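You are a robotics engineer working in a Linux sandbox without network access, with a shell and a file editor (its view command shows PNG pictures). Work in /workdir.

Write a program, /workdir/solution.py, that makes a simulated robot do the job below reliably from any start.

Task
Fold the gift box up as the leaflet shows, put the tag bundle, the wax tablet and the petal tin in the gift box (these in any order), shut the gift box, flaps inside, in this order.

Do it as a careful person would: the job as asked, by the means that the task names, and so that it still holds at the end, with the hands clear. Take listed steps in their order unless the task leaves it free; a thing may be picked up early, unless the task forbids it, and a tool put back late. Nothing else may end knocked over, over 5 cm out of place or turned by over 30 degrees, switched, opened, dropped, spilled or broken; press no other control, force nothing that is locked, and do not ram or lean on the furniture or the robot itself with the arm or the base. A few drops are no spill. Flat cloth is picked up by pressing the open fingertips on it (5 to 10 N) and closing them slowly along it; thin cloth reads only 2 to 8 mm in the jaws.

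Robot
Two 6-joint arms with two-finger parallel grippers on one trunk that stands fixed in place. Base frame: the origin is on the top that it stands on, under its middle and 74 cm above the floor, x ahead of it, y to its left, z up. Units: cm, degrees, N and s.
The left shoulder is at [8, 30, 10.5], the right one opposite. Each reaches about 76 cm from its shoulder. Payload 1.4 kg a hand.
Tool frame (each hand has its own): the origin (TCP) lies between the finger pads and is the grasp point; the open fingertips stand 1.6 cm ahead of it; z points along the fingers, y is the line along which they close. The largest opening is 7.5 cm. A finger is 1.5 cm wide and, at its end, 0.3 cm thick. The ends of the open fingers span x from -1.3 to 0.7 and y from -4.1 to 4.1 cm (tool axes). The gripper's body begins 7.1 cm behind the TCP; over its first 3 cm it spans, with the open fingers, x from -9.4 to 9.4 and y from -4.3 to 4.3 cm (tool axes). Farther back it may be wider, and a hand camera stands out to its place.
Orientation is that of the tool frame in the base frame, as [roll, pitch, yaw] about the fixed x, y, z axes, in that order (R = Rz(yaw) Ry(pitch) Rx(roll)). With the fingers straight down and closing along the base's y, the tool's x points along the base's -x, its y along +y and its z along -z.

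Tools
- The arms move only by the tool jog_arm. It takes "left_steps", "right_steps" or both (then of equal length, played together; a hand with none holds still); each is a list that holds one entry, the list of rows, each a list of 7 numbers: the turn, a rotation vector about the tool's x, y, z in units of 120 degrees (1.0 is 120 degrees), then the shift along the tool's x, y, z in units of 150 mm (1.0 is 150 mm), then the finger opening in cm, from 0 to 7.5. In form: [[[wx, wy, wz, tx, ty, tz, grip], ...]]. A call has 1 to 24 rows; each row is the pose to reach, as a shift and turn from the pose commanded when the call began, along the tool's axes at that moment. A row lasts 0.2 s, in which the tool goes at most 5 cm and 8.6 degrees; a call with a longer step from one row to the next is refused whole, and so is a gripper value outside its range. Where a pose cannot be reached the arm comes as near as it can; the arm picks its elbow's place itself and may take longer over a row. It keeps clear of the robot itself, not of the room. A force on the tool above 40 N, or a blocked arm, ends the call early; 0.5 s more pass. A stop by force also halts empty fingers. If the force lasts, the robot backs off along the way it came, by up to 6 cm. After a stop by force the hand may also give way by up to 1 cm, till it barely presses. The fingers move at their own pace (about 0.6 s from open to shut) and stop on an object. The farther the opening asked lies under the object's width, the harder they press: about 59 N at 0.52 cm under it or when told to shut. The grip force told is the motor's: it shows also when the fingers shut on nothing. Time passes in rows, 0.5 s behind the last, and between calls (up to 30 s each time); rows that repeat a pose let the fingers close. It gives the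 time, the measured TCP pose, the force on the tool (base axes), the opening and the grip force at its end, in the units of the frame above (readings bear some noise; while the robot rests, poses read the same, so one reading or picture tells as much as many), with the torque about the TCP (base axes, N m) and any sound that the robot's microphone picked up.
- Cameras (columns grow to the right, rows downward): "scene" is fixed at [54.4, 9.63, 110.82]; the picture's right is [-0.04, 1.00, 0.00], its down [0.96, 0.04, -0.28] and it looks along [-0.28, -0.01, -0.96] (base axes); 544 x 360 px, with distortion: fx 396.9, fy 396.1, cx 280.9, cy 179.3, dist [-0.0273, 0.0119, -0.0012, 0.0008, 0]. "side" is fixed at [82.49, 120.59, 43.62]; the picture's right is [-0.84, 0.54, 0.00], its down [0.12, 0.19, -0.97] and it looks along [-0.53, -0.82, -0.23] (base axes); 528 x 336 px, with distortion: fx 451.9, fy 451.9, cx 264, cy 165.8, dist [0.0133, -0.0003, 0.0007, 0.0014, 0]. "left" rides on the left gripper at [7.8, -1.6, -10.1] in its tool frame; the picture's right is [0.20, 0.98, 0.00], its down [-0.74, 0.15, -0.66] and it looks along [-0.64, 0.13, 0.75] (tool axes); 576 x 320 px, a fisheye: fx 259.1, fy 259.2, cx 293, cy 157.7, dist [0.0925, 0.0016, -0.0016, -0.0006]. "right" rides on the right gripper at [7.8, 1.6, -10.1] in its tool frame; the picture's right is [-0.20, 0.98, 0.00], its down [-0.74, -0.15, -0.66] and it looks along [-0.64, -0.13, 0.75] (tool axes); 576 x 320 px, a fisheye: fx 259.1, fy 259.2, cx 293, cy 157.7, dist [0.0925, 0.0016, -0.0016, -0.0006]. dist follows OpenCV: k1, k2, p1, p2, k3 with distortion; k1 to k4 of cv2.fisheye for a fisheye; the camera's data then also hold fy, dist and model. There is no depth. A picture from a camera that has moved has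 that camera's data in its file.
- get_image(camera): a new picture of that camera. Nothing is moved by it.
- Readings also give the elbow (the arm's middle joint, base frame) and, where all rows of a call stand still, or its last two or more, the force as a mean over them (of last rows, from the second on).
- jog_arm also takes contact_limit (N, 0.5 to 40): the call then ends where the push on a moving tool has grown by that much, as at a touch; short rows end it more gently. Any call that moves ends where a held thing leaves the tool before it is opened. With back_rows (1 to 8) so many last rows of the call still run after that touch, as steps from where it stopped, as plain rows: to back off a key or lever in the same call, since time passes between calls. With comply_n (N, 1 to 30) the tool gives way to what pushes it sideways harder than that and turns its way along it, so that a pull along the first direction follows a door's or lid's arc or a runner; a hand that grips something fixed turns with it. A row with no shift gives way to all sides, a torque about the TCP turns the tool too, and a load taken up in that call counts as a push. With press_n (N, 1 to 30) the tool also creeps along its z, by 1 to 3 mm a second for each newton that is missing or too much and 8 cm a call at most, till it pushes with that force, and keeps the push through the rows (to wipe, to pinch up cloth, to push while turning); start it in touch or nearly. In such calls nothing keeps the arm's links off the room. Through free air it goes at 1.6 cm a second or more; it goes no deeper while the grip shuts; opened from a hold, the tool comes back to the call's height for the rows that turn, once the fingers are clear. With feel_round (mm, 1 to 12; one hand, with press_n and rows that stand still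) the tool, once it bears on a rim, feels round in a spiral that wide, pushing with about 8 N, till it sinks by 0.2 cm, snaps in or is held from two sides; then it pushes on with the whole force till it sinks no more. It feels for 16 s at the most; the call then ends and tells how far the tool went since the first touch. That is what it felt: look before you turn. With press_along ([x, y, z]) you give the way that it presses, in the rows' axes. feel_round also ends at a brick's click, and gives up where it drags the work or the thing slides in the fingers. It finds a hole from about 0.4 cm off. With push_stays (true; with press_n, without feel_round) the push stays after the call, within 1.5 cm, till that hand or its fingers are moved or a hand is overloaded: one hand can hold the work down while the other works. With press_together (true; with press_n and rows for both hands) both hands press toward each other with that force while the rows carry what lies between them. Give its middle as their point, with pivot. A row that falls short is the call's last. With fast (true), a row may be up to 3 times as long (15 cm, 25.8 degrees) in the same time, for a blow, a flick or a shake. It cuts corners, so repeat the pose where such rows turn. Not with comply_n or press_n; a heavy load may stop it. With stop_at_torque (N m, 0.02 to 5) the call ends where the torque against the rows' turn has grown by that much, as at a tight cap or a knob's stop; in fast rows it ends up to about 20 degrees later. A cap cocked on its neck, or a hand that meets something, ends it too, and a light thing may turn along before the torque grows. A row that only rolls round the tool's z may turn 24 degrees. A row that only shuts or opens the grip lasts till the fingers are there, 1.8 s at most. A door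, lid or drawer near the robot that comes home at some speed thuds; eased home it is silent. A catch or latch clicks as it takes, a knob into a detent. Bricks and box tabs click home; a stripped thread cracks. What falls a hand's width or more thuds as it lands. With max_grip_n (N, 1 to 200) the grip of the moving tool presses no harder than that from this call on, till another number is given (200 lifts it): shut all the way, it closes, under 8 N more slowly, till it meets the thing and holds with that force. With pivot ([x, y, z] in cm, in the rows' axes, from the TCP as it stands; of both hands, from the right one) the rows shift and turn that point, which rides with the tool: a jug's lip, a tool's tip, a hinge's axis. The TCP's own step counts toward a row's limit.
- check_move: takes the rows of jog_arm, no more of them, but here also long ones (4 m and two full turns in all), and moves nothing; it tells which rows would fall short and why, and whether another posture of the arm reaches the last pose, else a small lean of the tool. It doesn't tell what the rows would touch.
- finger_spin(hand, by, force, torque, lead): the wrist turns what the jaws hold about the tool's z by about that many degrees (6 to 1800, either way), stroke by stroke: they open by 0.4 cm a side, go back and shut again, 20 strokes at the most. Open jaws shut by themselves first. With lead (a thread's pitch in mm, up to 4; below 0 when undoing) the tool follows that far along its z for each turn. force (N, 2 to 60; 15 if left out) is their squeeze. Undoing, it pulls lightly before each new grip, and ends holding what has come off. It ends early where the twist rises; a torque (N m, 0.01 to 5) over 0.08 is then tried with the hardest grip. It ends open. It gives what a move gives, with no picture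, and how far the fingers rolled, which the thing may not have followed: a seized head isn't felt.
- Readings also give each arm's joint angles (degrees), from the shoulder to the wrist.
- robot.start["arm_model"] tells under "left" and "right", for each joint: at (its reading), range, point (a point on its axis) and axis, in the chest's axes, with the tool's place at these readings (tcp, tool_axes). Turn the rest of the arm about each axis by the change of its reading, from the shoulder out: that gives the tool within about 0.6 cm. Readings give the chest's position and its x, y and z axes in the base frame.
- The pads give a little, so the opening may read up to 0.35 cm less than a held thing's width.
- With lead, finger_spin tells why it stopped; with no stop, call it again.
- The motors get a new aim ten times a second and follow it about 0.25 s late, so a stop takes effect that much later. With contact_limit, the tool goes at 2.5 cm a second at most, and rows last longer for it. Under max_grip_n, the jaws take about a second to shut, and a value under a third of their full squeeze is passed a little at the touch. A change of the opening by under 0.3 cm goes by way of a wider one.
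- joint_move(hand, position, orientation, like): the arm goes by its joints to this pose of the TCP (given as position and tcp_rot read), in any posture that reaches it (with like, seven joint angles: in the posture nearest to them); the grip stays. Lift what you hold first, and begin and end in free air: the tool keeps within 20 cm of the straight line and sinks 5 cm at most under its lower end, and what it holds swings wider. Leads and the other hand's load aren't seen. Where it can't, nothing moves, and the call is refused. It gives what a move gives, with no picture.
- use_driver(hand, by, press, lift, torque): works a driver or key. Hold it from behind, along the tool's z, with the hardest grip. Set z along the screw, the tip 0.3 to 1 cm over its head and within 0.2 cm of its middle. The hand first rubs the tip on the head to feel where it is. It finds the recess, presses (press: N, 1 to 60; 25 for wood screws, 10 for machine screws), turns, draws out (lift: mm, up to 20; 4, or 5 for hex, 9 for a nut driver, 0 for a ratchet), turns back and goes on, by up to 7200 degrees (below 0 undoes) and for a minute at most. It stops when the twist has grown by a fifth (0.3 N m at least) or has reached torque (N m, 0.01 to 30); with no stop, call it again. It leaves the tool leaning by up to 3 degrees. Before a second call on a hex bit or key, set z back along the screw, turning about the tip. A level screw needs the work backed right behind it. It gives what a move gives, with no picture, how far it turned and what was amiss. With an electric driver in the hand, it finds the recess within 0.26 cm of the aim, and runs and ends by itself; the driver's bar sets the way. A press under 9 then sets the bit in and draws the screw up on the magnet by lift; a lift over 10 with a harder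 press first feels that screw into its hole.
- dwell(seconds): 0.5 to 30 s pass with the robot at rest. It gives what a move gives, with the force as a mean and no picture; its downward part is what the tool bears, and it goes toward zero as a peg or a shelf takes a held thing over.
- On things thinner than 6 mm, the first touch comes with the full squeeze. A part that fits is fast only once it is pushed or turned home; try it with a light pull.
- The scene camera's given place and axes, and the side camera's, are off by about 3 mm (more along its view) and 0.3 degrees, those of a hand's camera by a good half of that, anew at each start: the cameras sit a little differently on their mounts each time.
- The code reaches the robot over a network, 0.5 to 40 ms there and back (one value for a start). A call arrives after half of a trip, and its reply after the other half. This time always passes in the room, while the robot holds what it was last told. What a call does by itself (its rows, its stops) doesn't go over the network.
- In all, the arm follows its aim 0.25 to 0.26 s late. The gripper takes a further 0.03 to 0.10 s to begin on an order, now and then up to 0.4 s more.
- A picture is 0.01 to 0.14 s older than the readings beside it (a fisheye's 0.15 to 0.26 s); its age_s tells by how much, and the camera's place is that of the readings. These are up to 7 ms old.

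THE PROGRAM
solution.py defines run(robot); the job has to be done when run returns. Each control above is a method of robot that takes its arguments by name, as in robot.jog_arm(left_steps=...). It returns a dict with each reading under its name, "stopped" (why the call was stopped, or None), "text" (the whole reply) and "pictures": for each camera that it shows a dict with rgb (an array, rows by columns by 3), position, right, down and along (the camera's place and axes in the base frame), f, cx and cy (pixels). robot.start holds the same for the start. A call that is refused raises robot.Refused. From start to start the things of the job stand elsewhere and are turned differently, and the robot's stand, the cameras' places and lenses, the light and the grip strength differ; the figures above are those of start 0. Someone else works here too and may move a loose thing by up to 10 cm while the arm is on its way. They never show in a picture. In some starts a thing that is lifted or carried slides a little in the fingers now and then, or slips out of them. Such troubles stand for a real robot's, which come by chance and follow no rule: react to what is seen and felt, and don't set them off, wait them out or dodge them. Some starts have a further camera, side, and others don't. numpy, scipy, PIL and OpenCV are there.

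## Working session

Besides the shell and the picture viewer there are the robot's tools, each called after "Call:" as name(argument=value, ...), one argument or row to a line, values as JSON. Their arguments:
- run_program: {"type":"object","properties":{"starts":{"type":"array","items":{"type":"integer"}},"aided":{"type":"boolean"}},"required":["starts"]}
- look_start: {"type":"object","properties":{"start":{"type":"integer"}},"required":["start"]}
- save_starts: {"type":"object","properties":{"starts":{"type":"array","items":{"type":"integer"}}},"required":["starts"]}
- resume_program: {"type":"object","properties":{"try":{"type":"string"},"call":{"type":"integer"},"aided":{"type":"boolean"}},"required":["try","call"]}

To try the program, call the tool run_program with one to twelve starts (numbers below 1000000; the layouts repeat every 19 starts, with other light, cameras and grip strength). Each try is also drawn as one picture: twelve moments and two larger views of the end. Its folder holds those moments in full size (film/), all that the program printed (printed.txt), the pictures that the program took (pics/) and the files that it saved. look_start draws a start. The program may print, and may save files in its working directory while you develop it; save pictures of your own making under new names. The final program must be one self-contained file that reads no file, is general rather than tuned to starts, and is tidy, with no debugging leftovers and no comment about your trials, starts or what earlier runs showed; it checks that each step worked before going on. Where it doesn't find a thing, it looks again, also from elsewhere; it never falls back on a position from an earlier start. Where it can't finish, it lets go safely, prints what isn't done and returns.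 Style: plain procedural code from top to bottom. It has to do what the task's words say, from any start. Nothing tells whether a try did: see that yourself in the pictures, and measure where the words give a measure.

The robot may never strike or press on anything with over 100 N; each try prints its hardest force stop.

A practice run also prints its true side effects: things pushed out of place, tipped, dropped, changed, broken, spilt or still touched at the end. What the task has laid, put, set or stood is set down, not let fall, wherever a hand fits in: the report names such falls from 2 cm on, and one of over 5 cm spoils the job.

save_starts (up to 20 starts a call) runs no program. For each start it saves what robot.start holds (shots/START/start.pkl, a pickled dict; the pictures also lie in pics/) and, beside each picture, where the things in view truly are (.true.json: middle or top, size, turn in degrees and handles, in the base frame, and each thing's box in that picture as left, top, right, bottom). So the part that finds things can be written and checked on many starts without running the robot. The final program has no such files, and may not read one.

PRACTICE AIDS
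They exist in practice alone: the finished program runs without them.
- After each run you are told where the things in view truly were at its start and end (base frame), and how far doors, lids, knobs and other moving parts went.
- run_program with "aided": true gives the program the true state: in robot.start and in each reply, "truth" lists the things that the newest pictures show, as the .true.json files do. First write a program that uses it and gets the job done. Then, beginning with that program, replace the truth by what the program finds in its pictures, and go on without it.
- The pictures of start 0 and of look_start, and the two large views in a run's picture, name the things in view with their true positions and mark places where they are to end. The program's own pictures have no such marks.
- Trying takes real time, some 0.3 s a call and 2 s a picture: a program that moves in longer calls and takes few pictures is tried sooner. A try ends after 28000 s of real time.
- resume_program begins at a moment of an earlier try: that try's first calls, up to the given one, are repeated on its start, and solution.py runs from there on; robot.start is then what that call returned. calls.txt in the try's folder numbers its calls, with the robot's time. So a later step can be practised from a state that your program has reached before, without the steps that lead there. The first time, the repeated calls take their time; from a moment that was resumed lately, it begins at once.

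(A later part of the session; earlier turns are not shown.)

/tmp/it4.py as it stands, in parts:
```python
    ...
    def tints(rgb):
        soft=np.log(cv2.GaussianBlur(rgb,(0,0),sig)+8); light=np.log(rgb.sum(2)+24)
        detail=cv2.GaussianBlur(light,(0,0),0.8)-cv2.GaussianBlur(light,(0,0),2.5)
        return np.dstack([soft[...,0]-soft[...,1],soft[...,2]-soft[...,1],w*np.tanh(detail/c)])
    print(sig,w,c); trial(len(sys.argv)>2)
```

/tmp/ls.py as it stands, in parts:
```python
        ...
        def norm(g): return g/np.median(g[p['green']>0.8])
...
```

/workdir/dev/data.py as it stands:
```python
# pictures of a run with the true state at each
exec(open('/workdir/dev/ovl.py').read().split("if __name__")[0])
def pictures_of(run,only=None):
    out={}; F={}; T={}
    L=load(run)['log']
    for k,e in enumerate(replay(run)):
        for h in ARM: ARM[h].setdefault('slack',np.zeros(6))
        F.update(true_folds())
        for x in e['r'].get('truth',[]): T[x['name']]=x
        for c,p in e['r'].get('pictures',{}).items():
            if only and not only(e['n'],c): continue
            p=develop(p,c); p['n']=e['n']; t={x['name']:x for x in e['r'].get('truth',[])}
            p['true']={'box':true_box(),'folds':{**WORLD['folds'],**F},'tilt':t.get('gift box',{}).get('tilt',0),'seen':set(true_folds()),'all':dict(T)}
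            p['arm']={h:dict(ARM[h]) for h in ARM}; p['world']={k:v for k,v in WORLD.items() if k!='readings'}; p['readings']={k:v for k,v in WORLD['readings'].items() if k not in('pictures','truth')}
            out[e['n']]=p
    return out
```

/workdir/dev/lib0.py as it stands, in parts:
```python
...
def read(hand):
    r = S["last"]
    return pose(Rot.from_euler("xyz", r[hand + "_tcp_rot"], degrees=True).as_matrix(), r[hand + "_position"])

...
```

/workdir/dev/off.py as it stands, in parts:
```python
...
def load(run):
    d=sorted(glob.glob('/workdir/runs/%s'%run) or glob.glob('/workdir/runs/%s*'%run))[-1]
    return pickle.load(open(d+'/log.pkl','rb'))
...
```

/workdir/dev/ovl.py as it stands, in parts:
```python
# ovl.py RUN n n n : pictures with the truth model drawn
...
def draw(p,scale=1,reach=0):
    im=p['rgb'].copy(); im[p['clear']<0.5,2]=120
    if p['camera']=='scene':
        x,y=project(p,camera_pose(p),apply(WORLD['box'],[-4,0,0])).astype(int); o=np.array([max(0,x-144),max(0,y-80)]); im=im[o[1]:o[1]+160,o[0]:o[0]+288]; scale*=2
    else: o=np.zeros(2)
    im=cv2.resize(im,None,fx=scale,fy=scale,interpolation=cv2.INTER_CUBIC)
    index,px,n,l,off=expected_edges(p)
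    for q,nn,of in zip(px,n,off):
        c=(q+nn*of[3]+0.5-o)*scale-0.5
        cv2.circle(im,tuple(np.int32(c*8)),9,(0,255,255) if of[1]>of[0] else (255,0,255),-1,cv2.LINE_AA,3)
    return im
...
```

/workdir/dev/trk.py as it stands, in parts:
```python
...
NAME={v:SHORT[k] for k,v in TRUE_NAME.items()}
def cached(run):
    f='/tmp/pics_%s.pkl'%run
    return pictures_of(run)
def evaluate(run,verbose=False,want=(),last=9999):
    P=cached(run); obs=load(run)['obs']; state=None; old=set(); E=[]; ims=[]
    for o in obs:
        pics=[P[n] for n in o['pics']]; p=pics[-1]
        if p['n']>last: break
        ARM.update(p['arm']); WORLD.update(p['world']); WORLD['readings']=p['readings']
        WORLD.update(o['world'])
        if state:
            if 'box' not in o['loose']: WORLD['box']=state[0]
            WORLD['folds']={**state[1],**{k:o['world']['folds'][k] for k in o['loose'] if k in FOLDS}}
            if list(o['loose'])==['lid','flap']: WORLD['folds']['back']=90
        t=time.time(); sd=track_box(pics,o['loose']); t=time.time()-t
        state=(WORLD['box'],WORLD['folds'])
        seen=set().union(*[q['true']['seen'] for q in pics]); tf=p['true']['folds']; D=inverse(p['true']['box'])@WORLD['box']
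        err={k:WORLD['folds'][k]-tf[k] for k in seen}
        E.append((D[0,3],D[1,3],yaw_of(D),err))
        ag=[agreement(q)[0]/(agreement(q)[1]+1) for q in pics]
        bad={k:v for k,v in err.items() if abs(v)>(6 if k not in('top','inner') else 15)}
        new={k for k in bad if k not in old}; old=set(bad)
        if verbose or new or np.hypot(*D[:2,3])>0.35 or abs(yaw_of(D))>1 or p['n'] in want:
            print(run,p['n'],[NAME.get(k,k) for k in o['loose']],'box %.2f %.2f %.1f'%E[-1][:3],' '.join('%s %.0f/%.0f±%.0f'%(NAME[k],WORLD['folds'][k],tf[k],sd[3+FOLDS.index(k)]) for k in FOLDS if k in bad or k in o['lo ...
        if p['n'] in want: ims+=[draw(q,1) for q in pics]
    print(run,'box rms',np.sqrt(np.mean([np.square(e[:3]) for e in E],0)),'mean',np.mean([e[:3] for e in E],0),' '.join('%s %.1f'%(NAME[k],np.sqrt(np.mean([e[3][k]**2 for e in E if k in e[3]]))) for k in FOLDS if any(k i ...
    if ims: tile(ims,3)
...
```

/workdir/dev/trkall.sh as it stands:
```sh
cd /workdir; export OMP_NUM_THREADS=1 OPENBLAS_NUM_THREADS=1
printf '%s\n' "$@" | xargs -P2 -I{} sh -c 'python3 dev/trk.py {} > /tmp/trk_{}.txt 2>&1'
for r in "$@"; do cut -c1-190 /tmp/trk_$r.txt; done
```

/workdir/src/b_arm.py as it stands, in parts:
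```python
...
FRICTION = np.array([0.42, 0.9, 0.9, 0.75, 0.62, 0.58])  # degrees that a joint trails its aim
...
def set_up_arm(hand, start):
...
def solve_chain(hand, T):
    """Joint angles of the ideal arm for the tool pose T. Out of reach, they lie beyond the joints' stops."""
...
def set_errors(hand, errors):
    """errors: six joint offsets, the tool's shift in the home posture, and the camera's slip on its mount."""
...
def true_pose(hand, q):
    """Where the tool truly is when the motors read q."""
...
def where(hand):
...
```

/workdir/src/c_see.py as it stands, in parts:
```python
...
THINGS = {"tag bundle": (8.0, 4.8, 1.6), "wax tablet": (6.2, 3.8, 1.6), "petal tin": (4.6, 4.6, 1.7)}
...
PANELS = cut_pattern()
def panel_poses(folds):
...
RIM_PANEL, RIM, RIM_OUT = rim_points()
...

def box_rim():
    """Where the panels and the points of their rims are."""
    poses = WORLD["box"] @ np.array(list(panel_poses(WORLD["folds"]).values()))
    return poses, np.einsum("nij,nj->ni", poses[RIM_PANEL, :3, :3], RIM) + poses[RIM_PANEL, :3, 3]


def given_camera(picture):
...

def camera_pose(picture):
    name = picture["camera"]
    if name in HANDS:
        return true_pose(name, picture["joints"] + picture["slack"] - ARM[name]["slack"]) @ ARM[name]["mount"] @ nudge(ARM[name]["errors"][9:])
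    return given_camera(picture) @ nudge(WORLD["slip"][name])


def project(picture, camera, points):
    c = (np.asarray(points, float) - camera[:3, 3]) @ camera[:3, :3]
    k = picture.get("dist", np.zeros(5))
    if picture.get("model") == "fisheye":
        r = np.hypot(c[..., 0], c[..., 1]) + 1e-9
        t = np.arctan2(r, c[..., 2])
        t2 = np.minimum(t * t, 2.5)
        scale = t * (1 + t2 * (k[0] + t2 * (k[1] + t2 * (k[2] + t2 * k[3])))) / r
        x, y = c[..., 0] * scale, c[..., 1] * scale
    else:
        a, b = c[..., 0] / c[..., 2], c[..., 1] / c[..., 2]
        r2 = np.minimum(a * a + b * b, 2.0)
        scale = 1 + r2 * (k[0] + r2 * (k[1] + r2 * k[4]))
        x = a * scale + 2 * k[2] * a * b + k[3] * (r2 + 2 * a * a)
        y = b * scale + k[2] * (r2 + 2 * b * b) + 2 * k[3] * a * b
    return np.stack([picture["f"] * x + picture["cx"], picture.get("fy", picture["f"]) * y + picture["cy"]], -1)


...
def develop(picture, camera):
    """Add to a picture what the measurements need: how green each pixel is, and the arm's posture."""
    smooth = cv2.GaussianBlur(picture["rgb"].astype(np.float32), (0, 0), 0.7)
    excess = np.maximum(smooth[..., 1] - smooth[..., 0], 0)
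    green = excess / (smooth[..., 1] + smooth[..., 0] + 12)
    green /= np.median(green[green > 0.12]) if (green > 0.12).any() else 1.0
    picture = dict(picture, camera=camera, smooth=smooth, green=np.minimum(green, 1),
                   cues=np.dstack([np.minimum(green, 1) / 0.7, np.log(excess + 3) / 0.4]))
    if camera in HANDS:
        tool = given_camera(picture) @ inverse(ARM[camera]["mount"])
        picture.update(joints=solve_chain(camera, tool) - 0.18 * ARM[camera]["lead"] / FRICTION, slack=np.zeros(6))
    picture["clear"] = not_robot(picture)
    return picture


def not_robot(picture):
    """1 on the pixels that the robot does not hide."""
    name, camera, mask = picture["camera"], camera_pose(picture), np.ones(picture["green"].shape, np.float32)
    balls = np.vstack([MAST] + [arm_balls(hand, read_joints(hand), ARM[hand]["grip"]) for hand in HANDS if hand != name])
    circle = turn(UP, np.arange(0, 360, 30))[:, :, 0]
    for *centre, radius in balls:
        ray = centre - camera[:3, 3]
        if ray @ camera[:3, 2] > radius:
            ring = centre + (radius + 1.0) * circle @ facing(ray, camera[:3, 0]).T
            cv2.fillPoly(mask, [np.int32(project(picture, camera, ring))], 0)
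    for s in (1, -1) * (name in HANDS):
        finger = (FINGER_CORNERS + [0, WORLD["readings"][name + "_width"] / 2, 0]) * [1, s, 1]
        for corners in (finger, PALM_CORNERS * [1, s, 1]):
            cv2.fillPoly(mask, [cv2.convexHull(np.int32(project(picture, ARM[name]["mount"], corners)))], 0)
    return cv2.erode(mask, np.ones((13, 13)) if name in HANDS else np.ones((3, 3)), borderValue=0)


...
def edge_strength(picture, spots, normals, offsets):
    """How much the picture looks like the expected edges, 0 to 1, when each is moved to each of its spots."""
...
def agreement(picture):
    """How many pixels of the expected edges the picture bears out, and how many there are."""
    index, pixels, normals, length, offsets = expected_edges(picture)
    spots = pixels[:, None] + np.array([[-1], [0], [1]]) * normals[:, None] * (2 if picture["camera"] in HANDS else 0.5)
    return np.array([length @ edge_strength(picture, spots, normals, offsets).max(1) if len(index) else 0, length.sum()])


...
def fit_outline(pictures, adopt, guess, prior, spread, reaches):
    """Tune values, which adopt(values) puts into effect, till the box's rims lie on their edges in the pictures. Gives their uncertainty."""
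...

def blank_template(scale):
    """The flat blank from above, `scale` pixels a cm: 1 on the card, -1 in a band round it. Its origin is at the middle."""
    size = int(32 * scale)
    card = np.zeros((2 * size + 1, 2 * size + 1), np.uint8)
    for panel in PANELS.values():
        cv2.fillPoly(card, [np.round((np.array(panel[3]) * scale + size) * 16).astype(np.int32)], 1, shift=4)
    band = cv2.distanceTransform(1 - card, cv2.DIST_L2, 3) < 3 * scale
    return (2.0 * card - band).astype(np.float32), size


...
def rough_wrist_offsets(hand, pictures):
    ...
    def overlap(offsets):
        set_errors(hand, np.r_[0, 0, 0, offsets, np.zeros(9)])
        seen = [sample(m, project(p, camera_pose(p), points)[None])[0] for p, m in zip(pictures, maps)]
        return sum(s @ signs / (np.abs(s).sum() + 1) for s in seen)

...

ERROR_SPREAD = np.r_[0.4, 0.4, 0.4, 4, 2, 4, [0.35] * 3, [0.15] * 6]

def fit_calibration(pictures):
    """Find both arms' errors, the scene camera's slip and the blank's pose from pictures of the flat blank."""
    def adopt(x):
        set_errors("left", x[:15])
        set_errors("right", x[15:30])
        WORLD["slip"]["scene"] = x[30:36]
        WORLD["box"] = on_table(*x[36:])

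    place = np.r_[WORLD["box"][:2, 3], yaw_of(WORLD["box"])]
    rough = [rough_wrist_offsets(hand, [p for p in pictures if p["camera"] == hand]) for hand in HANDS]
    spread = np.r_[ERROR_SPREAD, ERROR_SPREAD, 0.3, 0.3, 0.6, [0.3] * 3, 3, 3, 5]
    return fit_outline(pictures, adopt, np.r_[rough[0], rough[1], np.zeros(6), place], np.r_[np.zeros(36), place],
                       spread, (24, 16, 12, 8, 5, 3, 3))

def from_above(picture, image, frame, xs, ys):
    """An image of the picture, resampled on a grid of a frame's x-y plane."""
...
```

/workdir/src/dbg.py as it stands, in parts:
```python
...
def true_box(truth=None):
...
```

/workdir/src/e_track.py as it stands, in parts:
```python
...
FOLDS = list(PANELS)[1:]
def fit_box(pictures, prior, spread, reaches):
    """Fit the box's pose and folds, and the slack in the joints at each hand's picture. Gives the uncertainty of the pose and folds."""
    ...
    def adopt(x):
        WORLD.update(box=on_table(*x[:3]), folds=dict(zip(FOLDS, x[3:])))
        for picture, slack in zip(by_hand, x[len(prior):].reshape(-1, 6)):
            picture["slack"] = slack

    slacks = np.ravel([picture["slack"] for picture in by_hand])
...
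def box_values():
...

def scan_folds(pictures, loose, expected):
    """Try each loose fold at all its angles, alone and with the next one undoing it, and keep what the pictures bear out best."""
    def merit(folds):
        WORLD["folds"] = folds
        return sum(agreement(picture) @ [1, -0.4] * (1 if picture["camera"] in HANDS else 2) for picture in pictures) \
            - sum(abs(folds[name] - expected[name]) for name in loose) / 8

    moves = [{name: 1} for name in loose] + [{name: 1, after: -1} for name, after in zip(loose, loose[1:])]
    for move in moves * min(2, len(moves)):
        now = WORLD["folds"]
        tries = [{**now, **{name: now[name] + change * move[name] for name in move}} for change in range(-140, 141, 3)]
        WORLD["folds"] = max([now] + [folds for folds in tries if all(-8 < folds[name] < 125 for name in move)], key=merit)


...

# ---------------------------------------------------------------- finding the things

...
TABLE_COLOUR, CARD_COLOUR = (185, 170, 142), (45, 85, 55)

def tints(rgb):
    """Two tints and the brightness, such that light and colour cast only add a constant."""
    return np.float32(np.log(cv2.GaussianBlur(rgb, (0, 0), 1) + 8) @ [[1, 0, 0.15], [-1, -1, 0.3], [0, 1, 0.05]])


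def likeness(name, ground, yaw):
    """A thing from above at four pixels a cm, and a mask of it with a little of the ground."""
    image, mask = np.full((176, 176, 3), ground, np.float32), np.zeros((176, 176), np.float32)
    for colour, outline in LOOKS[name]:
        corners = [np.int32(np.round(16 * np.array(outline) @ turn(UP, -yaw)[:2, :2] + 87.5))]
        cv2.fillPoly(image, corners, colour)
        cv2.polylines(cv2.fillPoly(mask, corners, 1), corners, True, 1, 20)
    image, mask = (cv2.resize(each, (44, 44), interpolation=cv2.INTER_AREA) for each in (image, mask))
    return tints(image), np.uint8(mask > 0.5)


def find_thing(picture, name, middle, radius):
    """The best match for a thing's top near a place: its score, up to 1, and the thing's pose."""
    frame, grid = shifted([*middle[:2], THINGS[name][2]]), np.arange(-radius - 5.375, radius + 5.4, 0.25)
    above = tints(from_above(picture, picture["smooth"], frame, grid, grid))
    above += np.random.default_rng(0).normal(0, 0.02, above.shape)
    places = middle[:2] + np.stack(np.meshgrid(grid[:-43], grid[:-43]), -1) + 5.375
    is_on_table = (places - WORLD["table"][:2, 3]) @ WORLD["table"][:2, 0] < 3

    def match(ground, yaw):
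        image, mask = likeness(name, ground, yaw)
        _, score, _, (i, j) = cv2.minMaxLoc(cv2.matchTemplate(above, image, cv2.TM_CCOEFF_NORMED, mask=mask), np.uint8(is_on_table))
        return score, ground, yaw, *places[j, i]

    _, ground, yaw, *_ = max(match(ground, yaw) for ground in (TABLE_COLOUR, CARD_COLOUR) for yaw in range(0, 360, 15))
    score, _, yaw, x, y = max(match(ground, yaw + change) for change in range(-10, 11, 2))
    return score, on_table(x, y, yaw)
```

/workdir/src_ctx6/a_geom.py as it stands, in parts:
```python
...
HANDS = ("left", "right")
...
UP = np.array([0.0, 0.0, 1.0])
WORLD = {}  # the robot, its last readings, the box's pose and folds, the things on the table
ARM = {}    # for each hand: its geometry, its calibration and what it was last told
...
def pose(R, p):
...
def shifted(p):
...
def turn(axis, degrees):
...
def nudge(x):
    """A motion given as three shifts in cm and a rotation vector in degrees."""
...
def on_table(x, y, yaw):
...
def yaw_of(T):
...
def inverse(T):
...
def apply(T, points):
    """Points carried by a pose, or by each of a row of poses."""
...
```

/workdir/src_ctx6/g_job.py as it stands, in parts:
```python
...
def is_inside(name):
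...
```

```bash
cd /workdir && export OMP_NUM_THREADS=1 OPENBLAS_NUM_THREADS=1; python3 /tmp/it4.py "[(1.3,0.1,0.08)]" g > /tmp/a.txt & sed 's/soft\[...,2\]-soft\[...,1\]/0.6*(soft[...,2]-soft[...,1])+0.6*(soft[...,0]-soft[...,1])/; s/np.dstack(\[soft\[...,0\]-soft\[...,1\]/np.dstack([0.35*(soft[...,0]-soft[...,2])/' /tmp/it4.py > /tmp/it5.py; python3 /tmp/it5.py "[(1.3,0.07,0.08)]" g; wait; cat /tmp/a.txt
```

```text
1.3 0.07 0.08
false wax tablet 0.60 [-18.  -0.]; false petal tin 0.64 [ 24. -32.]; false tag bundle 0.53 [30. 10.]; false wax tablet 0.61 [-25. -15.]; false petal tin 0.65 [ 39. -23.]; false tag bundle 0.49 [-23.  42.]; false wax tablet 0.61 [-27.  51.]; false petal tin 0.64 [  1. -16.]; false tag bundle 0.50 [-23.  18.]; false petal tin 0.62 [ 26. -12.]; false tag bundle 0.48 [30.  6.]; false wax tablet 0.56 [-27.  54.]; false petal tin 0.69 [ 6. -9.]; false tag bundle 0.47 [-24.  40.]; false wax tablet 0.59 [-27.  48.]; false petal tin 0.66 [ 16. -20.]; false petal tin 0.66 [  8. -46.]; false tag bundle 0.50 [30.  8.]; false wax tablet 0.57 [-29.  43.]; false petal tin 0.69 [ 21. -19.]; false wax tablet 0.58 [-26.  28.]; false petal tin 0.61 [ 20. -16.];    (False, 'tag bundle') 24 score [0.59 0.7  0.7  0.8 ] err [0.25 0.25 0.35 0.56] yaw [1. 2. 2.]
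   (False, 'wax tablet') 25 score [0.81 0.82 0.83 0.89] err [0.25 0.5  0.5  0.5 ] yaw [1. 3. 3.]
   (False, 'petal tin') 33 score [0.68 0.68 0.68 0.82] err [0.25 0.35 0.35 0.5 ] yaw [ 6. 20. 32.]
   (True, 'petal tin') 8 score [0.86 0.87 0.87 0.88] err [0.25 0.25 0.25 0.35] yaw [17. 18. 32.]
   (True, 'tag bundle') 12 score [0.77 0.79 0.8  0.86] err [0.35 0.35 0.35 0.56] yaw [1. 4. 5.]
   (True, 'wax tablet') 8 score [0.66 0.66 0.82 0.88] err [0.56 0.56 0.56 1.  ] yaw [  2. 178. 180.]
1.3 0.1 0.08
false wax tablet 0.48 [-2. 38.]; false petal tin 0.61 [ 24. -32.]; false tag bundle 0.51 [30. 10.]; false wax tablet 0.53 [-37.  40.]; false petal tin 0.64 [ 39. -24.]; false tag bundle 0.45 [-24.  43.]; false wax tablet 0.52 [34. 40.]; false petal tin 0.63 [  1. -16.]; false tag bundle 0.47 [-23.  18.]; false petal tin 0.63 [ 26. -12.]; false tag bundle 0.48 [30.  6.]; false wax tablet 0.49 [34. 29.]; false petal tin 0.66 [ 5. -9.]; false tag bundle 0.46 [-24.  40.]; false wax tablet 0.51 [34. 38.]; false petal tin 0.63 [26.  4.]; false petal tin 0.62 [  8. -46.]; false tag bundle 0.49 [30.  8.]; false wax tablet 0.43 [-1. 59.]; false petal tin 0.65 [ 21. -19.]; false wax tablet 0.51 [-4. 39.]; false petal tin 0.62 [ 20. -16.];    (False, 'tag bundle') 24 score [0.62 0.67 0.73 0.81] err [0.25 0.25 0.35 0.56] yaw [1. 2. 2.]
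   (False, 'wax tablet') 25 score [0.86 0.87 0.88 0.9 ] err [0.25 0.5  0.5  0.56] yaw [1. 3. 4.]
   (False, 'petal tin') 33 score [0.62 0.62 0.65 0.82] err [0.25 0.35 0.35 0.5 ] yaw [ 7. 24. 30.]
   (True, 'petal tin') 8 score [0.84 0.84 0.87 0.87] err [0.25 0.25 0.35 0.35] yaw [17. 32. 34.]
   (True, 'tag bundle') 12 score [0.76 0.77 0.79 0.85] err [0.35 0.35 0.35 0.56] yaw [1. 4. 5.]
   (True, 'wax tablet') 8 score [0.75 0.79 0.88 0.89] err [0.5  0.5  0.56 1.  ] yaw [  2.   3. 180.]
```

```bash
cd /workdir && python3 - <<'E'
s=open('src/c_see.py').read()
a=s.index('def blank_template'); b=s.index('ERROR_SPREAD =')
s=s[:a]+'''def overlap(picture):
    """How many more pixels of card than of background the picture shows within the box's outline."""
    pixels, mask = np.int32(8 * project(picture, camera_pose(picture), box_rim()[1]) - 4), np.zeros_like(picture["card"])
    for number in range(len(PANELS)):
        cv2.fillPoly(mask, [pixels[RIM_PANEL == number]], 4, shift=4)
    return np.vdot(mask, picture["card"])


def climb(merit, best, strides):
    """Three values near the given ones with the highest merit."""
    for stride in strides:
        best = max((best + stride * np.array(way) for way in itertools.product((0, 1, -1), repeat=3)), key=merit)
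    return best


def search_box(pictures, turns):
    """Lay the box roughly over its area in the pictures: from where it was, or, turned, from the largest green patch in the last one."""
    def merit(x):
        WORLD["box"] = on_table(x[0], x[1], 3 * x[2])
        return sum(overlap(picture) / (8 if picture["camera"] in HANDS else 1) for picture in pictures)

    grid, (x, y), yaw = np.arange(-60, 80, 0.5), WORLD["box"][:2, 3], yaw_of(WORLD["box"])
    card = from_above(pictures[-1], pictures[-1]["green"], np.eye(4), grid, grid) > 0.5
    _, _, sizes, middles = cv2.connectedComponentsWithStats(np.uint8(card))
    middle, own = grid[0] + middles[np.argmax([0, *sizes[1:, 4]])] / 2, apply(inverse(WORLD["box"]), box_rim()[1].mean(0))
    starts = sorted((np.r_[middle - (turn(UP, yaw + more) @ own)[:2], (yaw + more) / 3] for more in turns), key=merit)[-len(turns) // 4:]
    merit(max((climb(merit, start, (3, 2, 2, 1, 1, 0.5, 0.25)) for start in [np.r_[x, y, yaw / 3], *starts]), key=merit))


def rough_wrist_offsets(hand, pictures):
    """The wrist's offsets that lay the blank best over its area in the pictures."""
    def merit(offsets):
        set_errors(hand, np.r_[0, 0, 0, offsets, np.zeros(9)])
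        return sum(map(overlap, pictures))

    return np.r_[0, 0, 0, climb(merit, np.zeros(3), (4, 4, 2, 2, 1, 1, 0.5)), np.zeros(9)]


'''+s[b:]
s=s.replace('''    picture["clear"] = not_robot(picture)
''','''    picture["clear"] = not_robot(picture)
    picture["card"] = cv2.resize((2 * picture["green"] - 1) * picture["clear"], None, fx=0.5, fy=0.5, interpolation=cv2.INTER_AREA)
''')
s=s.replace('''    return fit_outline(pictures, adopt, np.r_[rough[0], rough[1], np.zeros(6), place], np.r_[np.zeros(36), place],
                       spread, (24, 16, 12, 8, 5, 3, 3))
''','''    fit_outline(pictures, adopt, np.r_[rough[0], rough[1], np.zeros(6), place], np.r_[np.zeros(36), place], spread, (24, 16, 12, 8, 6, 6))

''')
open('src/c_see.py','w').write(s)

s=open('src/e_track.py').read()
a=s.index('def scan_folds'); b=s.index('# ---------------------------------------------------------------- finding the things')
s=s[:a]+'''def scan_folds(pictures, loose, starts):
    """Try each loose fold at all its angles, alone and with the next one undoing it, and keep what the pictures bear out best."""
    def merit(folds):
        WORLD["folds"] = folds
        seen = [(agreement(picture) @ [1, -0.4], overlap(picture)) for picture in pictures]
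        return np.vdot(seen, [(1, 0.02) if picture["camera"] in HANDS else (2, 0.15) for picture in pictures]) \\
            - sum(abs(folds[name] - starts[0][name]) for name in loose) / 8

    moves, ends = [{name: 1} for name in loose] + [{name: -1, PANELS[name][0]: 1} for name in loose if PANELS[name][0] in loose], []
    for best in starts[:len(moves)]:
        for move in moves * min(2, len(moves)):
            tries = [{**best, **{name: best[name] + change * move[name] for name in move}} for change in range(-132, 133, 3)]
            best = max([best] + [folds for folds in tries if all(-8 < folds[name] < 112 for name in move)], key=merit)
        ends.append(best)
    WORLD["folds"] = max(ends or starts[:1], key=merit)


def track_box(pictures, loose, before):
    """Find the box near where it is expected, with its loose folds at any angle. Gives the share of its edges that are seen where they should be."""
    prior = box_values()
    spread = np.r_[0.5, 0.5, 2, [30 if name in loose else 0.7 + 3 * (WORLD["folds"][name] > 8) for name in FOLDS]]
    for picture in pictures:
        picture["slack"] = np.zeros(6)
    fit_box(pictures, prior, np.minimum(spread, 4), (24, 16, 10, 6))
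    scan_folds(pictures, loose, [WORLD["folds"], {**WORLD["folds"], **{name: before[name] for name in loose}}])
    fit_box(pictures, prior, spread, (12, 8, 5, 3, 3))
    seen, expected = sum(agreement(picture) * (1 if picture["camera"] in HANDS else 3) for picture in pictures)
    return seen / max(expected, 150)


'''+s[b:]
a=s.index('def tints'); b=s.index('def likeness')
s=s[:a]+'''def tints(rgb):
    """Two tints and the fine detail of an image, none of which changes much with the light."""
    red, green, blue = np.moveaxis(np.log(cv2.GaussianBlur(rgb, (0, 0), 1.3) + 8), 2, 0)
    fine, coarse = (cv2.GaussianBlur(np.log(rgb.sum(2) + 24), (0, 0), size) for size in (0.8, 2.5))
    return np.dstack([red - green, blue - green, 0.1 * np.tanh((fine - coarse) / 0.08)])


'''+s[b:]
a=s.index('def find_thing')
s=s[:a]+'''def match_thing(picture, name, middle, radius):
    """The best match for a thing's top near a place, on the table and not on another thing: its score, up to 1, and the thing's pose."""
    frame, grid = shifted([*middle, THINGS[name][2]]), np.arange(-radius - 5.375, radius + 5.4, 0.25)
    above = tints(from_above(picture, picture["smooth"], frame, grid, grid))
    above += np.random.default_rng(0).normal(0, 0.02, above.shape)
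    places = middle + np.stack(np.meshgrid(grid[:-43], grid[:-43]), -1) + 5.375
    allowed = np.abs((places - WORLD["table"][:2, 3]) @ WORLD["table"][:2, 0] + 21) < 25
    for other in set(WORLD["things"]) - {name}:
        allowed &= np.linalg.norm(places - WORLD["things"][other][:2, 3], axis=2) > 3.5

    def match(ground, yaw):
        image, mask = likeness(name, ground, yaw)
        scores = np.where(allowed, cv2.matchTemplate(above, image, cv2.TM_CCOEFF_NORMED, mask=mask), 0)
        return scores.max(), ground, yaw, *places.reshape(-1, 2)[scores.argmax()]

    _, ground, yaw, *_ = max(match(ground, yaw) for ground in (TABLE_COLOUR, CARD_COLOUR) for yaw in range(0, 360, 15))
    score, _, yaw, x, y = max(match(ground, yaw + change) for change in range(-10, 11, 2))
    return score, on_table(x, y, yaw)


def find_thing(pictures, name, radius):
    """Note where a thing is, if one of the pictures shows it within so many cm of where it should be."""
    middle, best = WORLD["things"].get(name, shifted([15, 0, 0]))[:2, 3], (0.6, None)
    for picture in pictures:
        if best[0] < 0.75:
            best = max(best, match_thing(picture, name, middle, radius), key=lambda match: match[0])
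    if best[1] is not None:
        WORLD["things"] = {**WORLD["things"], name: best[1]}
    return best[1] is not None


def observe(pictures, loose, before):
    """Update the box and the things from pictures, the scene's last. `loose` names what may have changed. False if any of it isn't made out."""
    if "box" in loose:
        search_box(pictures, (-40, -20, 0, 20, 40))
    box, folds, bent = WORLD["box"], WORLD["folds"], [name for name in loose if name in FOLDS]
    share = track_box(pictures, bent, before)
    for names in (bent, FOLDS):
        if share < 0.8:
            print("   search", "%.2f" % share)  # DEV
            kept = (share + 0.03, WORLD["box"], WORLD["folds"])
            WORLD.update(box=box, folds=folds)
            search_box(pictures, range(-80, 81, 20))
            share, WORLD["box"], WORLD["folds"] = max(kept, (track_box(pictures, names, before), WORLD["box"], WORLD["folds"]), key=lambda fit: fit[0])
    found = [name for name in THINGS if (name in loose or not is_inside(name)) and find_thing(pictures[(name in loose) - 1:], name, 13)]
    checked(pictures, loose, box, folds, before, share)  # DEV
    return share > 0.7 and all(name in found or find_thing(pictures[::-1], name, 65) for name in loose if name in THINGS)
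'''
open('src/e_track.py','w').write(s)

s=open('dev/trk.py').read()
s=s.replace("t=time.time(); sd=track_box(pics,o['loose']); t=time.time()-t","t=time.time(); ok=observe(pics,list(o['loose']),state[1] if state else WORLD['folds']); t=time.time()-t")
s=s.replace("'%s %.0f/%.0f±%.0f'%(NAME[k],WORLD['folds'][k],tf[k],sd[3+FOLDS.index(k)])","'%s %.0f/%.0f'%(NAME[k],WORLD['folds'][k],tf[k])")
s=s.replace("if verbose or new or","if verbose or new or not ok or").replace("print(run,p['n'],","print(run,p['n'],ok,")
s=s.replace("def cached","def checked(*a): pass\n_ft=find_thing\ndef find_thing(p,n,r): return len(p)>1 and _ft(p,n,r)\ndef cached")
open('dev/trk.py','w').write(s)
E
cat > /tmp/sb.py <<'E'
exec(open('/workdir/dev/data.py').read())
for s in range(19):
    st=pickle.load(open('shots/%d/start.pkl'%s,'rb'))
    WORLD.update(readings=dict(st),slip={"scene":np.zeros(6),"side":np.zeros(6)},folds={n:0. for n in FOLDS},box=np.eye(4))
    for h in HANDS: set_up_arm(h,st)
    T={}
    for f in glob.glob('shots/%d/pics/*.true.json'%s):
        j=json.load(open(f)); j=j['things'] if isinstance(j,dict) and 'things' in j else j
        T.update({x['name']:x for x in j})
    p=develop(st['pictures']['scene'],'scene'); t=time.time(); search_box([p],range(-180,180,15)); D=inverse(true_box(list(T.values())))@WORLD['box']; print(s,D[:2,3],'%.1f %.1fs'%(yaw_of(D),time.time()-t),end='; ')
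E
export OMP_NUM_THREADS=1 OPENBLAS_NUM_THREADS=1; python3 /tmp/sb.py; echo; dev/trkall.sh 039 040 042 045 044_start0 044_start2
```

```text
0 [-0.38 -0.33] -0.6 1.0s; 1 [-0.7   0.08] 0.8 1.0s; 2 [-0.11  0.05] 0.9 1.0s; 3 [-0.54  0.23] 0.2 1.0s; 4 [-0.55 -0.22] -0.4 1.1s; 5 [-0.7  -0.63] -0.2 1.0s; 6 [-0.24 -0.19] -0.7 0.9s; 7 [-0.26 -0.14] -1.8 0.9s; 8 [0.57 0.16] 0.9 0.9s; 9 [-1.15 -0.52] -0.2 0.9s; 10 [-0.54 -0.37] -0.4 0.9s; 11 [0.06 0.25] 0.3 0.9s; 12 [-0.15 -0.5 ] -1.3 1.0s; 13 [0.04 0.4 ] -1.0 1.0s; 14 [-0.27  0.45] 0.2 1.0s; 15 [-0.21  0.64] -0.2 1.0s; 16 [-0.12  0.75] 0.1 1.0s; 17 [ 0.05 -1.1 ] 0.2 1.0s; 18 [ 0.31 -0.43] 0.2 1.0s; 
039 324 True ['FW', 'WT', 'IW'] box 0.14 0.09 0.3 FW 89/89 WT 65/81 IW 101/98 FE+ 80/90 ag [0.99 0.92 0.97] tilt 0 7.6s
039 388 True [] box 0.04 0.17 0.0 FE- 83/90 ag [0.97] tilt 0 0.2s
   search 0.77
   search 0.62
   search 0.65
039 416 False [] box 0.22 0.13 0.8 FE- 83/90 ag [0.62] tilt 0 13.6s
   search 0.62
   search 0.65
039 425 False [] box 0.32 0.15 0.8  ag [0.63] tilt 0 11.6s
039 435 True ['tag bundle'] box 0.06 0.10 0.1 FE- 83/90 ag [0.86 0.94] tilt 0 0.9s
   search 0.00
   search 0.03
039 437 False [] box 0.06 0.10 0.1 FE- 83/90 ag [0.] tilt 0 8.5s
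   search 0.00
   search 0.03
039 461 False [] box -0.02 -0.10 -0.1  ag [0.] tilt 0 8.4s
039 475 True [] box -0.17 -0.14 0.6 FE+ 83/90 ag [0.76 0.87] tilt 0 0.4s
   search 0.22
   search 0.41
039 498 False ['BW', 'LID'] box -11.45 -0.52 9.5 IW 123/102 BW 60/26 LID 51/1 FE+ 34/90 FE- -5/90 ag [0.09 0.47 0.58] tilt 0 49.6s
039 box rms [2.17 0.16 1.82] mean [-0.35  0.03  0.34] FW 1.0 WT 11.5 IW 4.9 BW 6.9 LID 10.2 FLAP 1.5 S+ 1.4 FE+ 12.4 BE+ 0.6 W+ 1.8 S- 1.4 FE- 18.7 BE- 0.9 W- 1.1
040 417 True [] box 0.48 0.22 0.0  ag [0.83] tilt 0 0.2s
   search 0.00
   search 0.03
040 439 False [] box 0.08 0.05 -0.3  ag [0.] tilt 0 8.4s
   search 0.05
   search 0.08
040 452 False [] box 0.03 0.23 0.4  ag [0.88] tilt 0 8.7s
   search 0.59
   search 0.67
040 503 True ['BW', 'LID'] box -0.24 -0.07 -0.5 BW 81/52 LID 65/54 FLAP 71/12 ag [0.68 0.98 0.53] tilt 0 50.0s
040 box rms [0.15 0.13 0.32] mean [ 0.02  0.1  -0.17] FW 1.1 WT 0.4 IW 0.5 BW 8.1 LID 2.8 FLAP 16.4 S+ 1.1 FE+ 0.1 BE+ 0.8 W+ 2.0 S- 1.3 FE- 0.2 BE- 1.2 W- 1.6
042 499 True ['LID', 'FLAP'] box -0.30 0.04 -0.4 LID 84/85 FLAP 88/91 BE- 83/89 ag [0.97 0.97] tilt 0 2.9s
042 508 True ['BW', 'LID'] box -0.15 -0.04 -0.5 BW 84/87 LID 93/92 BE+ 83/89 ag [1.   0.99 0.89] tilt 0 4.7s
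042 box rms [0.21 0.06 0.58] mean [-0.2  -0.03 -0.56] FW 0.9 WT 1.2 IW 1.2 BW 2.1 LID 1.0 FLAP 1.9 S+ 0.3 FE+ 0.1 BE+ 6.0 W+ 2.4 S- 1.6 FE- 0.1 BE- 5.7 W- 1.2
045 253 True ['FW', 'WT', 'IW'] box 0.34 -0.07 -0.4 FW 90/89 WT 47/80 IW 56/99 ag [0.98 0.83 0.92] tilt 0 7.7s
   search 0.74
   search 0.77
045 299 True ['W+'] box 0.20 0.13 0.1 WT 51/76 IW 57/102 W+ 2/0 FE- 83/90 ag [0.8  0.79 0.93] tilt 0 1.0s
   search 0.66
   search 0.69
045 303 True [] box -0.15 -0.26 -0.3 FW 101/90 IW 57/102 FE- 83/90 ag [0.83 0.72] tilt 0 25.1s
045 315 True ['W+'] box 0.20 0.00 -0.1 FW 102/90 IW 57/102 S+ 103/89 W+ 1/0 ag [0.86 0.93 0.85] tilt 0 1.0s
   search 0.75
   search 0.78
045 box rms [0.21 0.11 0.35] mean [ 0.18 -0.01 -0.22] FW 5.9 WT 22.5 IW 42.7 BW 2.7 LID 3.3 FLAP 2.0 S+ 5.5 FE+ 4.8 BE+ 1.1 W+ 1.1 S- 1.2 FE- 5.0 BE- 0.8 W- 1.9
044_start0 108 True [] box 0.33 0.13 -1.0  ag [1.   0.98] tilt 0 0.7s
044_start0 127 True [] box 0.36 0.10 0.2  ag [0.92 0.93] tilt 0 0.4s
044_start0 174 True [] box 0.39 -0.02 -0.6  ag [0.96 0.98] tilt 0 0.4s
044_start0 235 True ['FW', 'WT', 'IW'] box 0.21 0.34 0.7 FW 93/53 WT 105/56 IW 130/26 ag [0.83 0.89 0.86] tilt 0 6.8s
044_start0 239 True [] box 0.34 -0.14 -0.3 FW 91/53 WT 107/56 IW 132/26 ag [0.83 0.89] tilt 0 0.4s
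   search 0.20
   search 0.44
044_start0 280 False ['FW', 'WT', 'IW'] box 2.32 -1.01 4.3 FW 89/37 WT 78/18 IW 101/85 BW 13/2 LID -5/1 S+ 70/80 BE+ 48/64 S- 67/83 BE- 66/82 ag [0.42 0.1  0.87] tilt 35 43.6s
   search 0.06
   search 0.19
044_start0 285 False [] box 2.34 2.91 14.2 FW 84/53 WT 78/27 IW 101/85 S+ 116/80 BE+ 33/64 W+ -8/0 S- 64/83 BE- 66/82 ag [0.27 0.37] tilt 25 21.5s
   search 0.03
   search 0.06
044_start0 295 False [] box -42.98 42.05 162.0 FW 84/52 WT 78/24 IW 101/49 BW 72/1 S+ 116/80 BE+ 33/65 S- 64/82 BE- 66/82 W- -4/3 ag [0.  0.3] tilt 21 23.6s
044_start0 box rms [ 8.62  8.43 32.54] mean [-1.34  1.83  7.08] FW 17.6 WT 25.4 IW 36.5 BW 14.3 LID 1.6 FLAP 0.7 S+ 11.0 FE+ 1.6 BE+ 9.7 W+ 1.9 S- 6.3 FE- 1.4 BE- 5.8 W- 1.7
044_start2 64 True [] box -0.40 0.01 -0.3  ag [0.93 0.96] tilt 0 0.4s
044_start2 181 True ['BE-'] box 0.17 -0.43 -0.9 BE- -2/-1 ag [0.99 0.94 0.97] tilt 0 0.9s
044_start2 box rms [0.17 0.13 0.44] mean [ 0.08 -0.08 -0.25] FW 0.3 WT 0.3 IW 0.3 BW 0.7 LID 0.4 FLAP 0.5 S+ 2.2 FE+ 2.1 BE+ 0.7 W+ 0.5 S- 0.9 FE- 1.5 BE- 0.5 W- 1.1
```

```bash
cd /workdir && python3 - <<'E'
s=open('src/c_see.py').read()
s=s.replace('''def box_rim():
    """Where the panels and the points of their rims are."""
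    poses = WORLD["box"] @ np.array(list(panel_poses(WORLD["folds"]).values()))
    return poses, np.einsum("nij,nj->ni", poses[RIM_PANEL, :3, :3], RIM) + poses[RIM_PANEL, :3, 3]
''','''@functools.lru_cache(4)
def folded_rim(folds):
    poses = np.array(list(panel_poses(dict(folds)).values()))
    return poses, np.einsum("nij,nj->ni", poses[RIM_PANEL, :3, :3], RIM) + poses[RIM_PANEL, :3, 3]


def box_rim():
    """Where the panels and the points of their rims are."""
    poses, points = folded_rim(tuple(WORLD["folds"].items()))
    return WORLD["box"] @ poses, apply(WORLD["box"], points)
''')
s=s.replace('''def camera_pose(picture):
    name = picture["camera"]
    if name in HANDS:
        return true_pose(name, picture["joints"] + picture["slack"] - ARM[name]["slack"]) @ ARM[name]["mount"] @ nudge(ARM[name]["errors"][9:])
    return given_camera(picture) @ nudge(WORLD["slip"][name])
''','''def place_camera(picture, slack=np.zeros(6)):
    """Note where a picture was truly taken from, given the slack in the joints at that moment."""
    name, picture["slack"] = picture["camera"], slack
    if name in HANDS:
        picture["pose"] = true_pose(name, picture["joints"] + slack - ARM[name]["slack"]) @ ARM[name]["mount"] @ nudge(ARM[name]["errors"][9:])
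    else:
        picture["pose"] = given_camera(picture) @ nudge(WORLD["slip"]["scene"])
''')
s=s.replace('''def project(picture, camera, points):
    c = (np.asarray(points, float) - camera[:3, 3]) @ camera[:3, :3]''','''def project(picture, points):
    c = (np.asarray(points, float) - picture["pose"][:3, 3]) @ picture["pose"][:3, :3]''')
s=s.replace('''        picture.update(joints=solve_chain(camera, tool) - 0.18 * ARM[camera]["lead"] / FRICTION, slack=np.zeros(6))
''','''        picture["joints"] = solve_chain(camera, tool) - PLAY * ARM[camera]["lead"] / FRICTION
    place_camera(picture)
''')
s=s.replace('project(picture, ARM[name]["mount"], corners)','project(picture, apply(camera @ inverse(ARM[name]["mount"]), corners))')
s=s.replace('project(picture, camera_pose(picture), ','project(picture, ').replace('project(picture, camera, ','project(picture, ').replace('camera_pose(picture)','picture["pose"]')
s=s.replace('''        return sum(map(overlap, pictures))''','''        for picture in pictures:
            place_camera(picture)
        return sum(map(overlap, pictures))''')
s=s.replace('''        WORLD["box"] = on_table(*x[36:])
''','''        WORLD["box"] = on_table(*x[36:])
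        for picture in pictures:
            place_camera(picture)
''')
s=s.replace('''    """How many pixels of the expected edges the picture bears out, and how many there are."""''','''    """How many pixels of the expected edges the picture bears out, and how many there are: of all, and of the outline alone."""''')
s=s.replace('''    return np.array([length @ edge_strength(picture, spots, normals, offsets).max(1) if len(index) else 0, length.sum()])''',
'''    seen = edge_strength(picture, spots, normals, offsets).max(1) if len(index) else 0
    return np.array([[(part * seen).sum(), part.sum()] for part in (length, length * (offsets[:, 0] == offsets[:, 1]))])''')
open('src/c_see.py','w').write(s)
s=open('src/a_geom.py').read(); s='import functools\n'+s; open('src/a_geom.py','w').write(s)
s=open('src/b_arm.py').read()
s=s.replace('DRAG = ','PLAY = 0.18                                              # degrees that a link trails its motor\nDRAG = ',1); open('src/b_arm.py','w').write(s)

s=open('src/e_track.py').read()
s=s.replace('''            picture["slack"] = slack
''','''            place_camera(picture, slack)
''').replace('''        picture["slack"] = np.zeros(6)
''','''        place_camera(picture)
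''')
a=s.index('def scan_folds'); b=s.index('# ---------------------------------------------------------------- finding the things')
s=s[:a]+'''def scan_folds(pictures, loose, guesses):
    """Find the angles of the loose folds that the pictures bear out best: from the guesses and the best of a coarse grid,
    each fold is tried at all its angles, alone and with the one before it making up for it."""
    def merit(angles):
        WORLD["folds"] = {**WORLD["folds"], **dict(zip(loose, angles))}
        seen = [(agreement(picture)[0] @ [1, -0.4], overlap(picture)) for picture in pictures]
        return np.vdot(seen, [(1, 0.02) if picture["camera"] in HANDS else (2, 0.15) for picture in pictures]) - np.abs(angles - guesses[0]).sum() / 8

    moves = dict(zip(loose, np.eye(len(loose))))
    moves = [moves[name] - moves[PANELS[name][0]] for name in loose if PANELS[name][0] in loose] + list(moves.values())
    grid = [np.r_[pair, guesses[1][2:]] for pair in itertools.product(range(0, 101, 6), repeat=2) if 1 < len(loose) < 4]
    ends = []
    for best in guesses[:len(loose)] + sorted(grid, key=merit)[-2:]:
        for move in moves[::-1]:
            tries = [best + change * move for change in range(-120, 121, 3)]
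            best = max([best] + [angles for angles in tries if np.abs((angles - 52) * move).max() < 60], key=merit)
        ends.append(best)
    merit(max(ends, key=merit))


def track_box(pictures, loose, before):
    """Find the box near where it is expected, with its loose folds at any angle. Gives the share of its outline that is seen where it should be."""
    prior, guesses = box_values(), [np.array([folds[name] for name in loose], float) for folds in (WORLD["folds"], before)]
    spread = np.r_[0.5, 0.5, 2, [30 if name in loose else 0.7 + 1.8 * (WORLD["folds"][name] > 8) for name in FOLDS]]
    for picture in pictures:
        place_camera(picture)
    fit_box(pictures, prior, spread, (24, 16, 10, 6))
    if loose:
        scan_folds(pictures, loose, guesses)
    fit_box(pictures, prior, spread, (10, 7, 5, 3, 3))
    seen, expected = sum(agreement(picture)[1] * (1 if picture["camera"] in HANDS else 3) for picture in pictures)
    return seen / max(expected, 150)


'''+s[b:]
s=s.replace('''    for names in (bent, FOLDS):
        if share < 0.8:''','''    for names, enough in ((bent, 0.85), (FOLDS, 0.7)):
        if share < enough:''').replace('share + 0.03','share + 0.04')
open('src/e_track.py','w').write(s)
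s=open('dev/ovl.py').read(); s=s.replace("project(p,camera_pose(p),","project(p,"); open('dev/ovl.py','w').write(s)
s=open('dev/trk.py').read(); s=s.replace("agreement(q)[0]/(agreement(q)[1]+1)","agreement(q)[1,0]/(agreement(q)[1,1]+1)").replace("if p['n']>last: break","if p['n']>last or p['true']['tilt']>9: break\n        if len(pics)<2: continue"); open('dev/trk.py','w').write(s)
E
grep -n "camera_pose" src/*.py; dev/trkall.sh 039 040 042 045 044_start0 038
```

```text
039 324 True ['FW', 'WT', 'IW'] box 0.14 0.13 0.4 FW 89/89 WT 64/81 IW 101/98 FE+ 82/90 ag [1.   0.9  0.94] tilt 0 5.8s
   search 0.82
039 414 True ['FLAP'] box -0.06 0.11 -0.4 BW 36/27 FLAP 74/72 FE+ 80/90 ag [0.51 0.83 0.95] tilt 0 1.7s
   search 0.18
   search 0.48
039 498 False ['BW', 'LID'] box -11.44 -0.67 10.9 BW 59/26 LID 50/1 FE+ 81/90 ag [0.11 0.54 0.53] tilt 0 23.8s
039 box rms [2.56 0.2  2.46] mean [-0.56  0.    0.51] FW 1.0 WT 12.4 IW 2.8 BW 8.0 LID 12.4 FLAP 1.7 S+ 1.3 FE+ 8.0 BE+ 0.7 W+ 1.6 S- 1.0 FE- 5.2 BE- 0.7 W- 1.8
   search 0.68
040 503 True ['BW', 'LID'] box -0.41 -0.00 -0.6 BW 84/52 LID 63/54 FLAP 72/12 ag [0.69 0.98 0.55] tilt 0 10.4s
040 box rms [0.15 0.12 0.32] mean [-0.06  0.09 -0.22] FW 1.6 WT 0.6 IW 0.6 BW 10.6 LID 2.9 FLAP 18.9 S+ 0.8 FE+ 0.0 BE+ 0.7 W+ 1.1 S- 1.0 FE- 0.1 BE- 1.5 W- 1.3
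042 499 True ['LID', 'FLAP'] box -0.30 0.07 -0.4 LID 84/85 FLAP 88/91 BE- 83/89 ag [0.99 0.99] tilt 0 3.0s
042 box rms [0.21 0.07 0.59] mean [-0.2  -0.02 -0.57] FW 0.8 WT 1.3 IW 1.2 BW 2.3 LID 1.2 FLAP 1.9 S+ 0.1 FE+ 0.1 BE+ 5.4 W+ 1.7 S- 1.3 FE- 0.1 BE- 6.1 W- 1.3
045 253 True ['FW', 'WT', 'IW'] box 0.39 -0.16 -0.6 FW 87/89 WT 54/80 IW 55/99 FE+ 83/90 FE- 82/90 ag [0.99 0.97 0.9 ] tilt 0 6.5s
045 283 True ['W+'] box 0.16 0.07 0.0 WT 56/76 IW 56/102 FE+ 83/90 W+ 3/2 FE- 82/90 ag [0.98 0.93 0.97] tilt 0 0.7s
045 299 True ['W+'] box 0.19 0.13 0.1 WT 56/76 IW 56/102 FE+ 83/90 W+ 2/0 FE- 83/90 ag [0.98 0.92 0.97] tilt 0 0.7s
   search 0.83
045 315 True ['W+'] box 0.19 0.10 0.1 WT 57/76 IW 56/102 FE+ 83/90 W+ 1/0 FE- 83/90 ag [0.98 0.94 0.96] tilt 0 0.7s
045 333 True ['W+'] box 0.19 0.02 -0.0 WT 57/76 IW 56/102 FE+ 83/90 W+ 1/0 FE- 83/90 ag [0.14 0.97 0.97] tilt 0 0.7s
045 box rms [0.22 0.11 0.34] mean [ 0.2   0.01 -0.13] FW 2.5 WT 20.2 IW 44.3 BW 0.8 LID 0.9 FLAP 0.2 S+ 2.7 FE+ 5.9 BE+ 0.9 W+ 1.3 S- 2.1 FE- 6.7 BE- 0.6 W- 0.1
044_start0 108 True [] box 0.34 0.12 -1.0  ag [1. 1.] tilt 0 0.3s
044_start0 127 True [] box 0.37 0.11 0.2  ag [0.92 0.97] tilt 0 0.3s
044_start0 174 True [] box 0.38 -0.03 -0.6  ag [0.98 0.99] tilt 0 0.3s
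044_start0 box rms [0.24 0.13 0.33] mean [ 0.22  0.09 -0.15] FW 0.8 WT 3.0 IW 3.3 BW 0.7 LID 0.5 FLAP 0.7 S+ 1.9 FE+ 1.2 BE+ 0.6 W+ 0.4 S- 0.8 FE- 1.1 BE- 0.5 W- 0.3
038 109 True [] box 0.41 -0.06 -0.2  ag [0.98 0.96] tilt 0 0.3s
038 151 True [] box 0.25 -0.25 -0.1  ag [0.99 0.98] tilt 0 0.3s
038 278 True ['FW', 'WT', 'IW'] box 0.15 -0.02 -0.1 FW 54/53 WT 39/54 IW 74/59 ag [1.   0.91 0.97] tilt 0 6.7s
038 282 True [] box 0.35 0.18 -0.4 IW 74/59 ag [0.99 0.96] tilt 0 0.3s
038 324 True ['FW'] box 0.16 -0.02 -0.0 FW 56/36 IW 36/59 ag [0.89 0.97 0.88] tilt 0 0.6s
   search 0.84
038 329 True [] box 0.42 0.11 -0.6 FW 55/36 IW 36/59 ag [0.87 0.83] tilt 0 1.0s
038 372 True ['FW'] box 0.18 0.06 0.2 FW 55/37 IW 42/59 ag [0.91 0.97 0.91] tilt 0 0.6s
038 377 True [] box 0.42 0.12 -0.4 FW 54/37 IW 42/59 ag [0.89 0.83] tilt 0 0.3s
038 400 True ['FW', 'WT', 'IW'] box 0.07 -0.07 -0.3 FW 29/27 WT 66/76 IW 111/92 S+ 83/64 FE+ 78/96 S- 78/64 FE- 83/96 ag [0.9  0.86 0.94] tilt 0 6.1s
   search 0.70
038 404 True [] box 0.36 0.17 -0.2 IW 112/92 S+ 75/64 FE+ 78/96 S- 71/64 FE- 82/96 ag [0.91 0.87] tilt 0 1.0s
038 428 True ['S+'] box 0.03 -0.05 -0.0 WT 71/55 IW 113/59 S+ 84/83 ag [0.98 0.89 0.97] tilt 0 0.6s
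   search 0.71
038 box rms [0.2  0.11 0.27] mean [ 0.17 -0.03 -0.15] FW 5.4 WT 8.5 IW 23.0 BW 0.7 LID 0.4 FLAP 0.3 S+ 3.8 FE+ 5.8 BE+ 0.8 W+ 0.4 S- 2.7 FE- 4.2 BE- 0.7 W- 0.4
```

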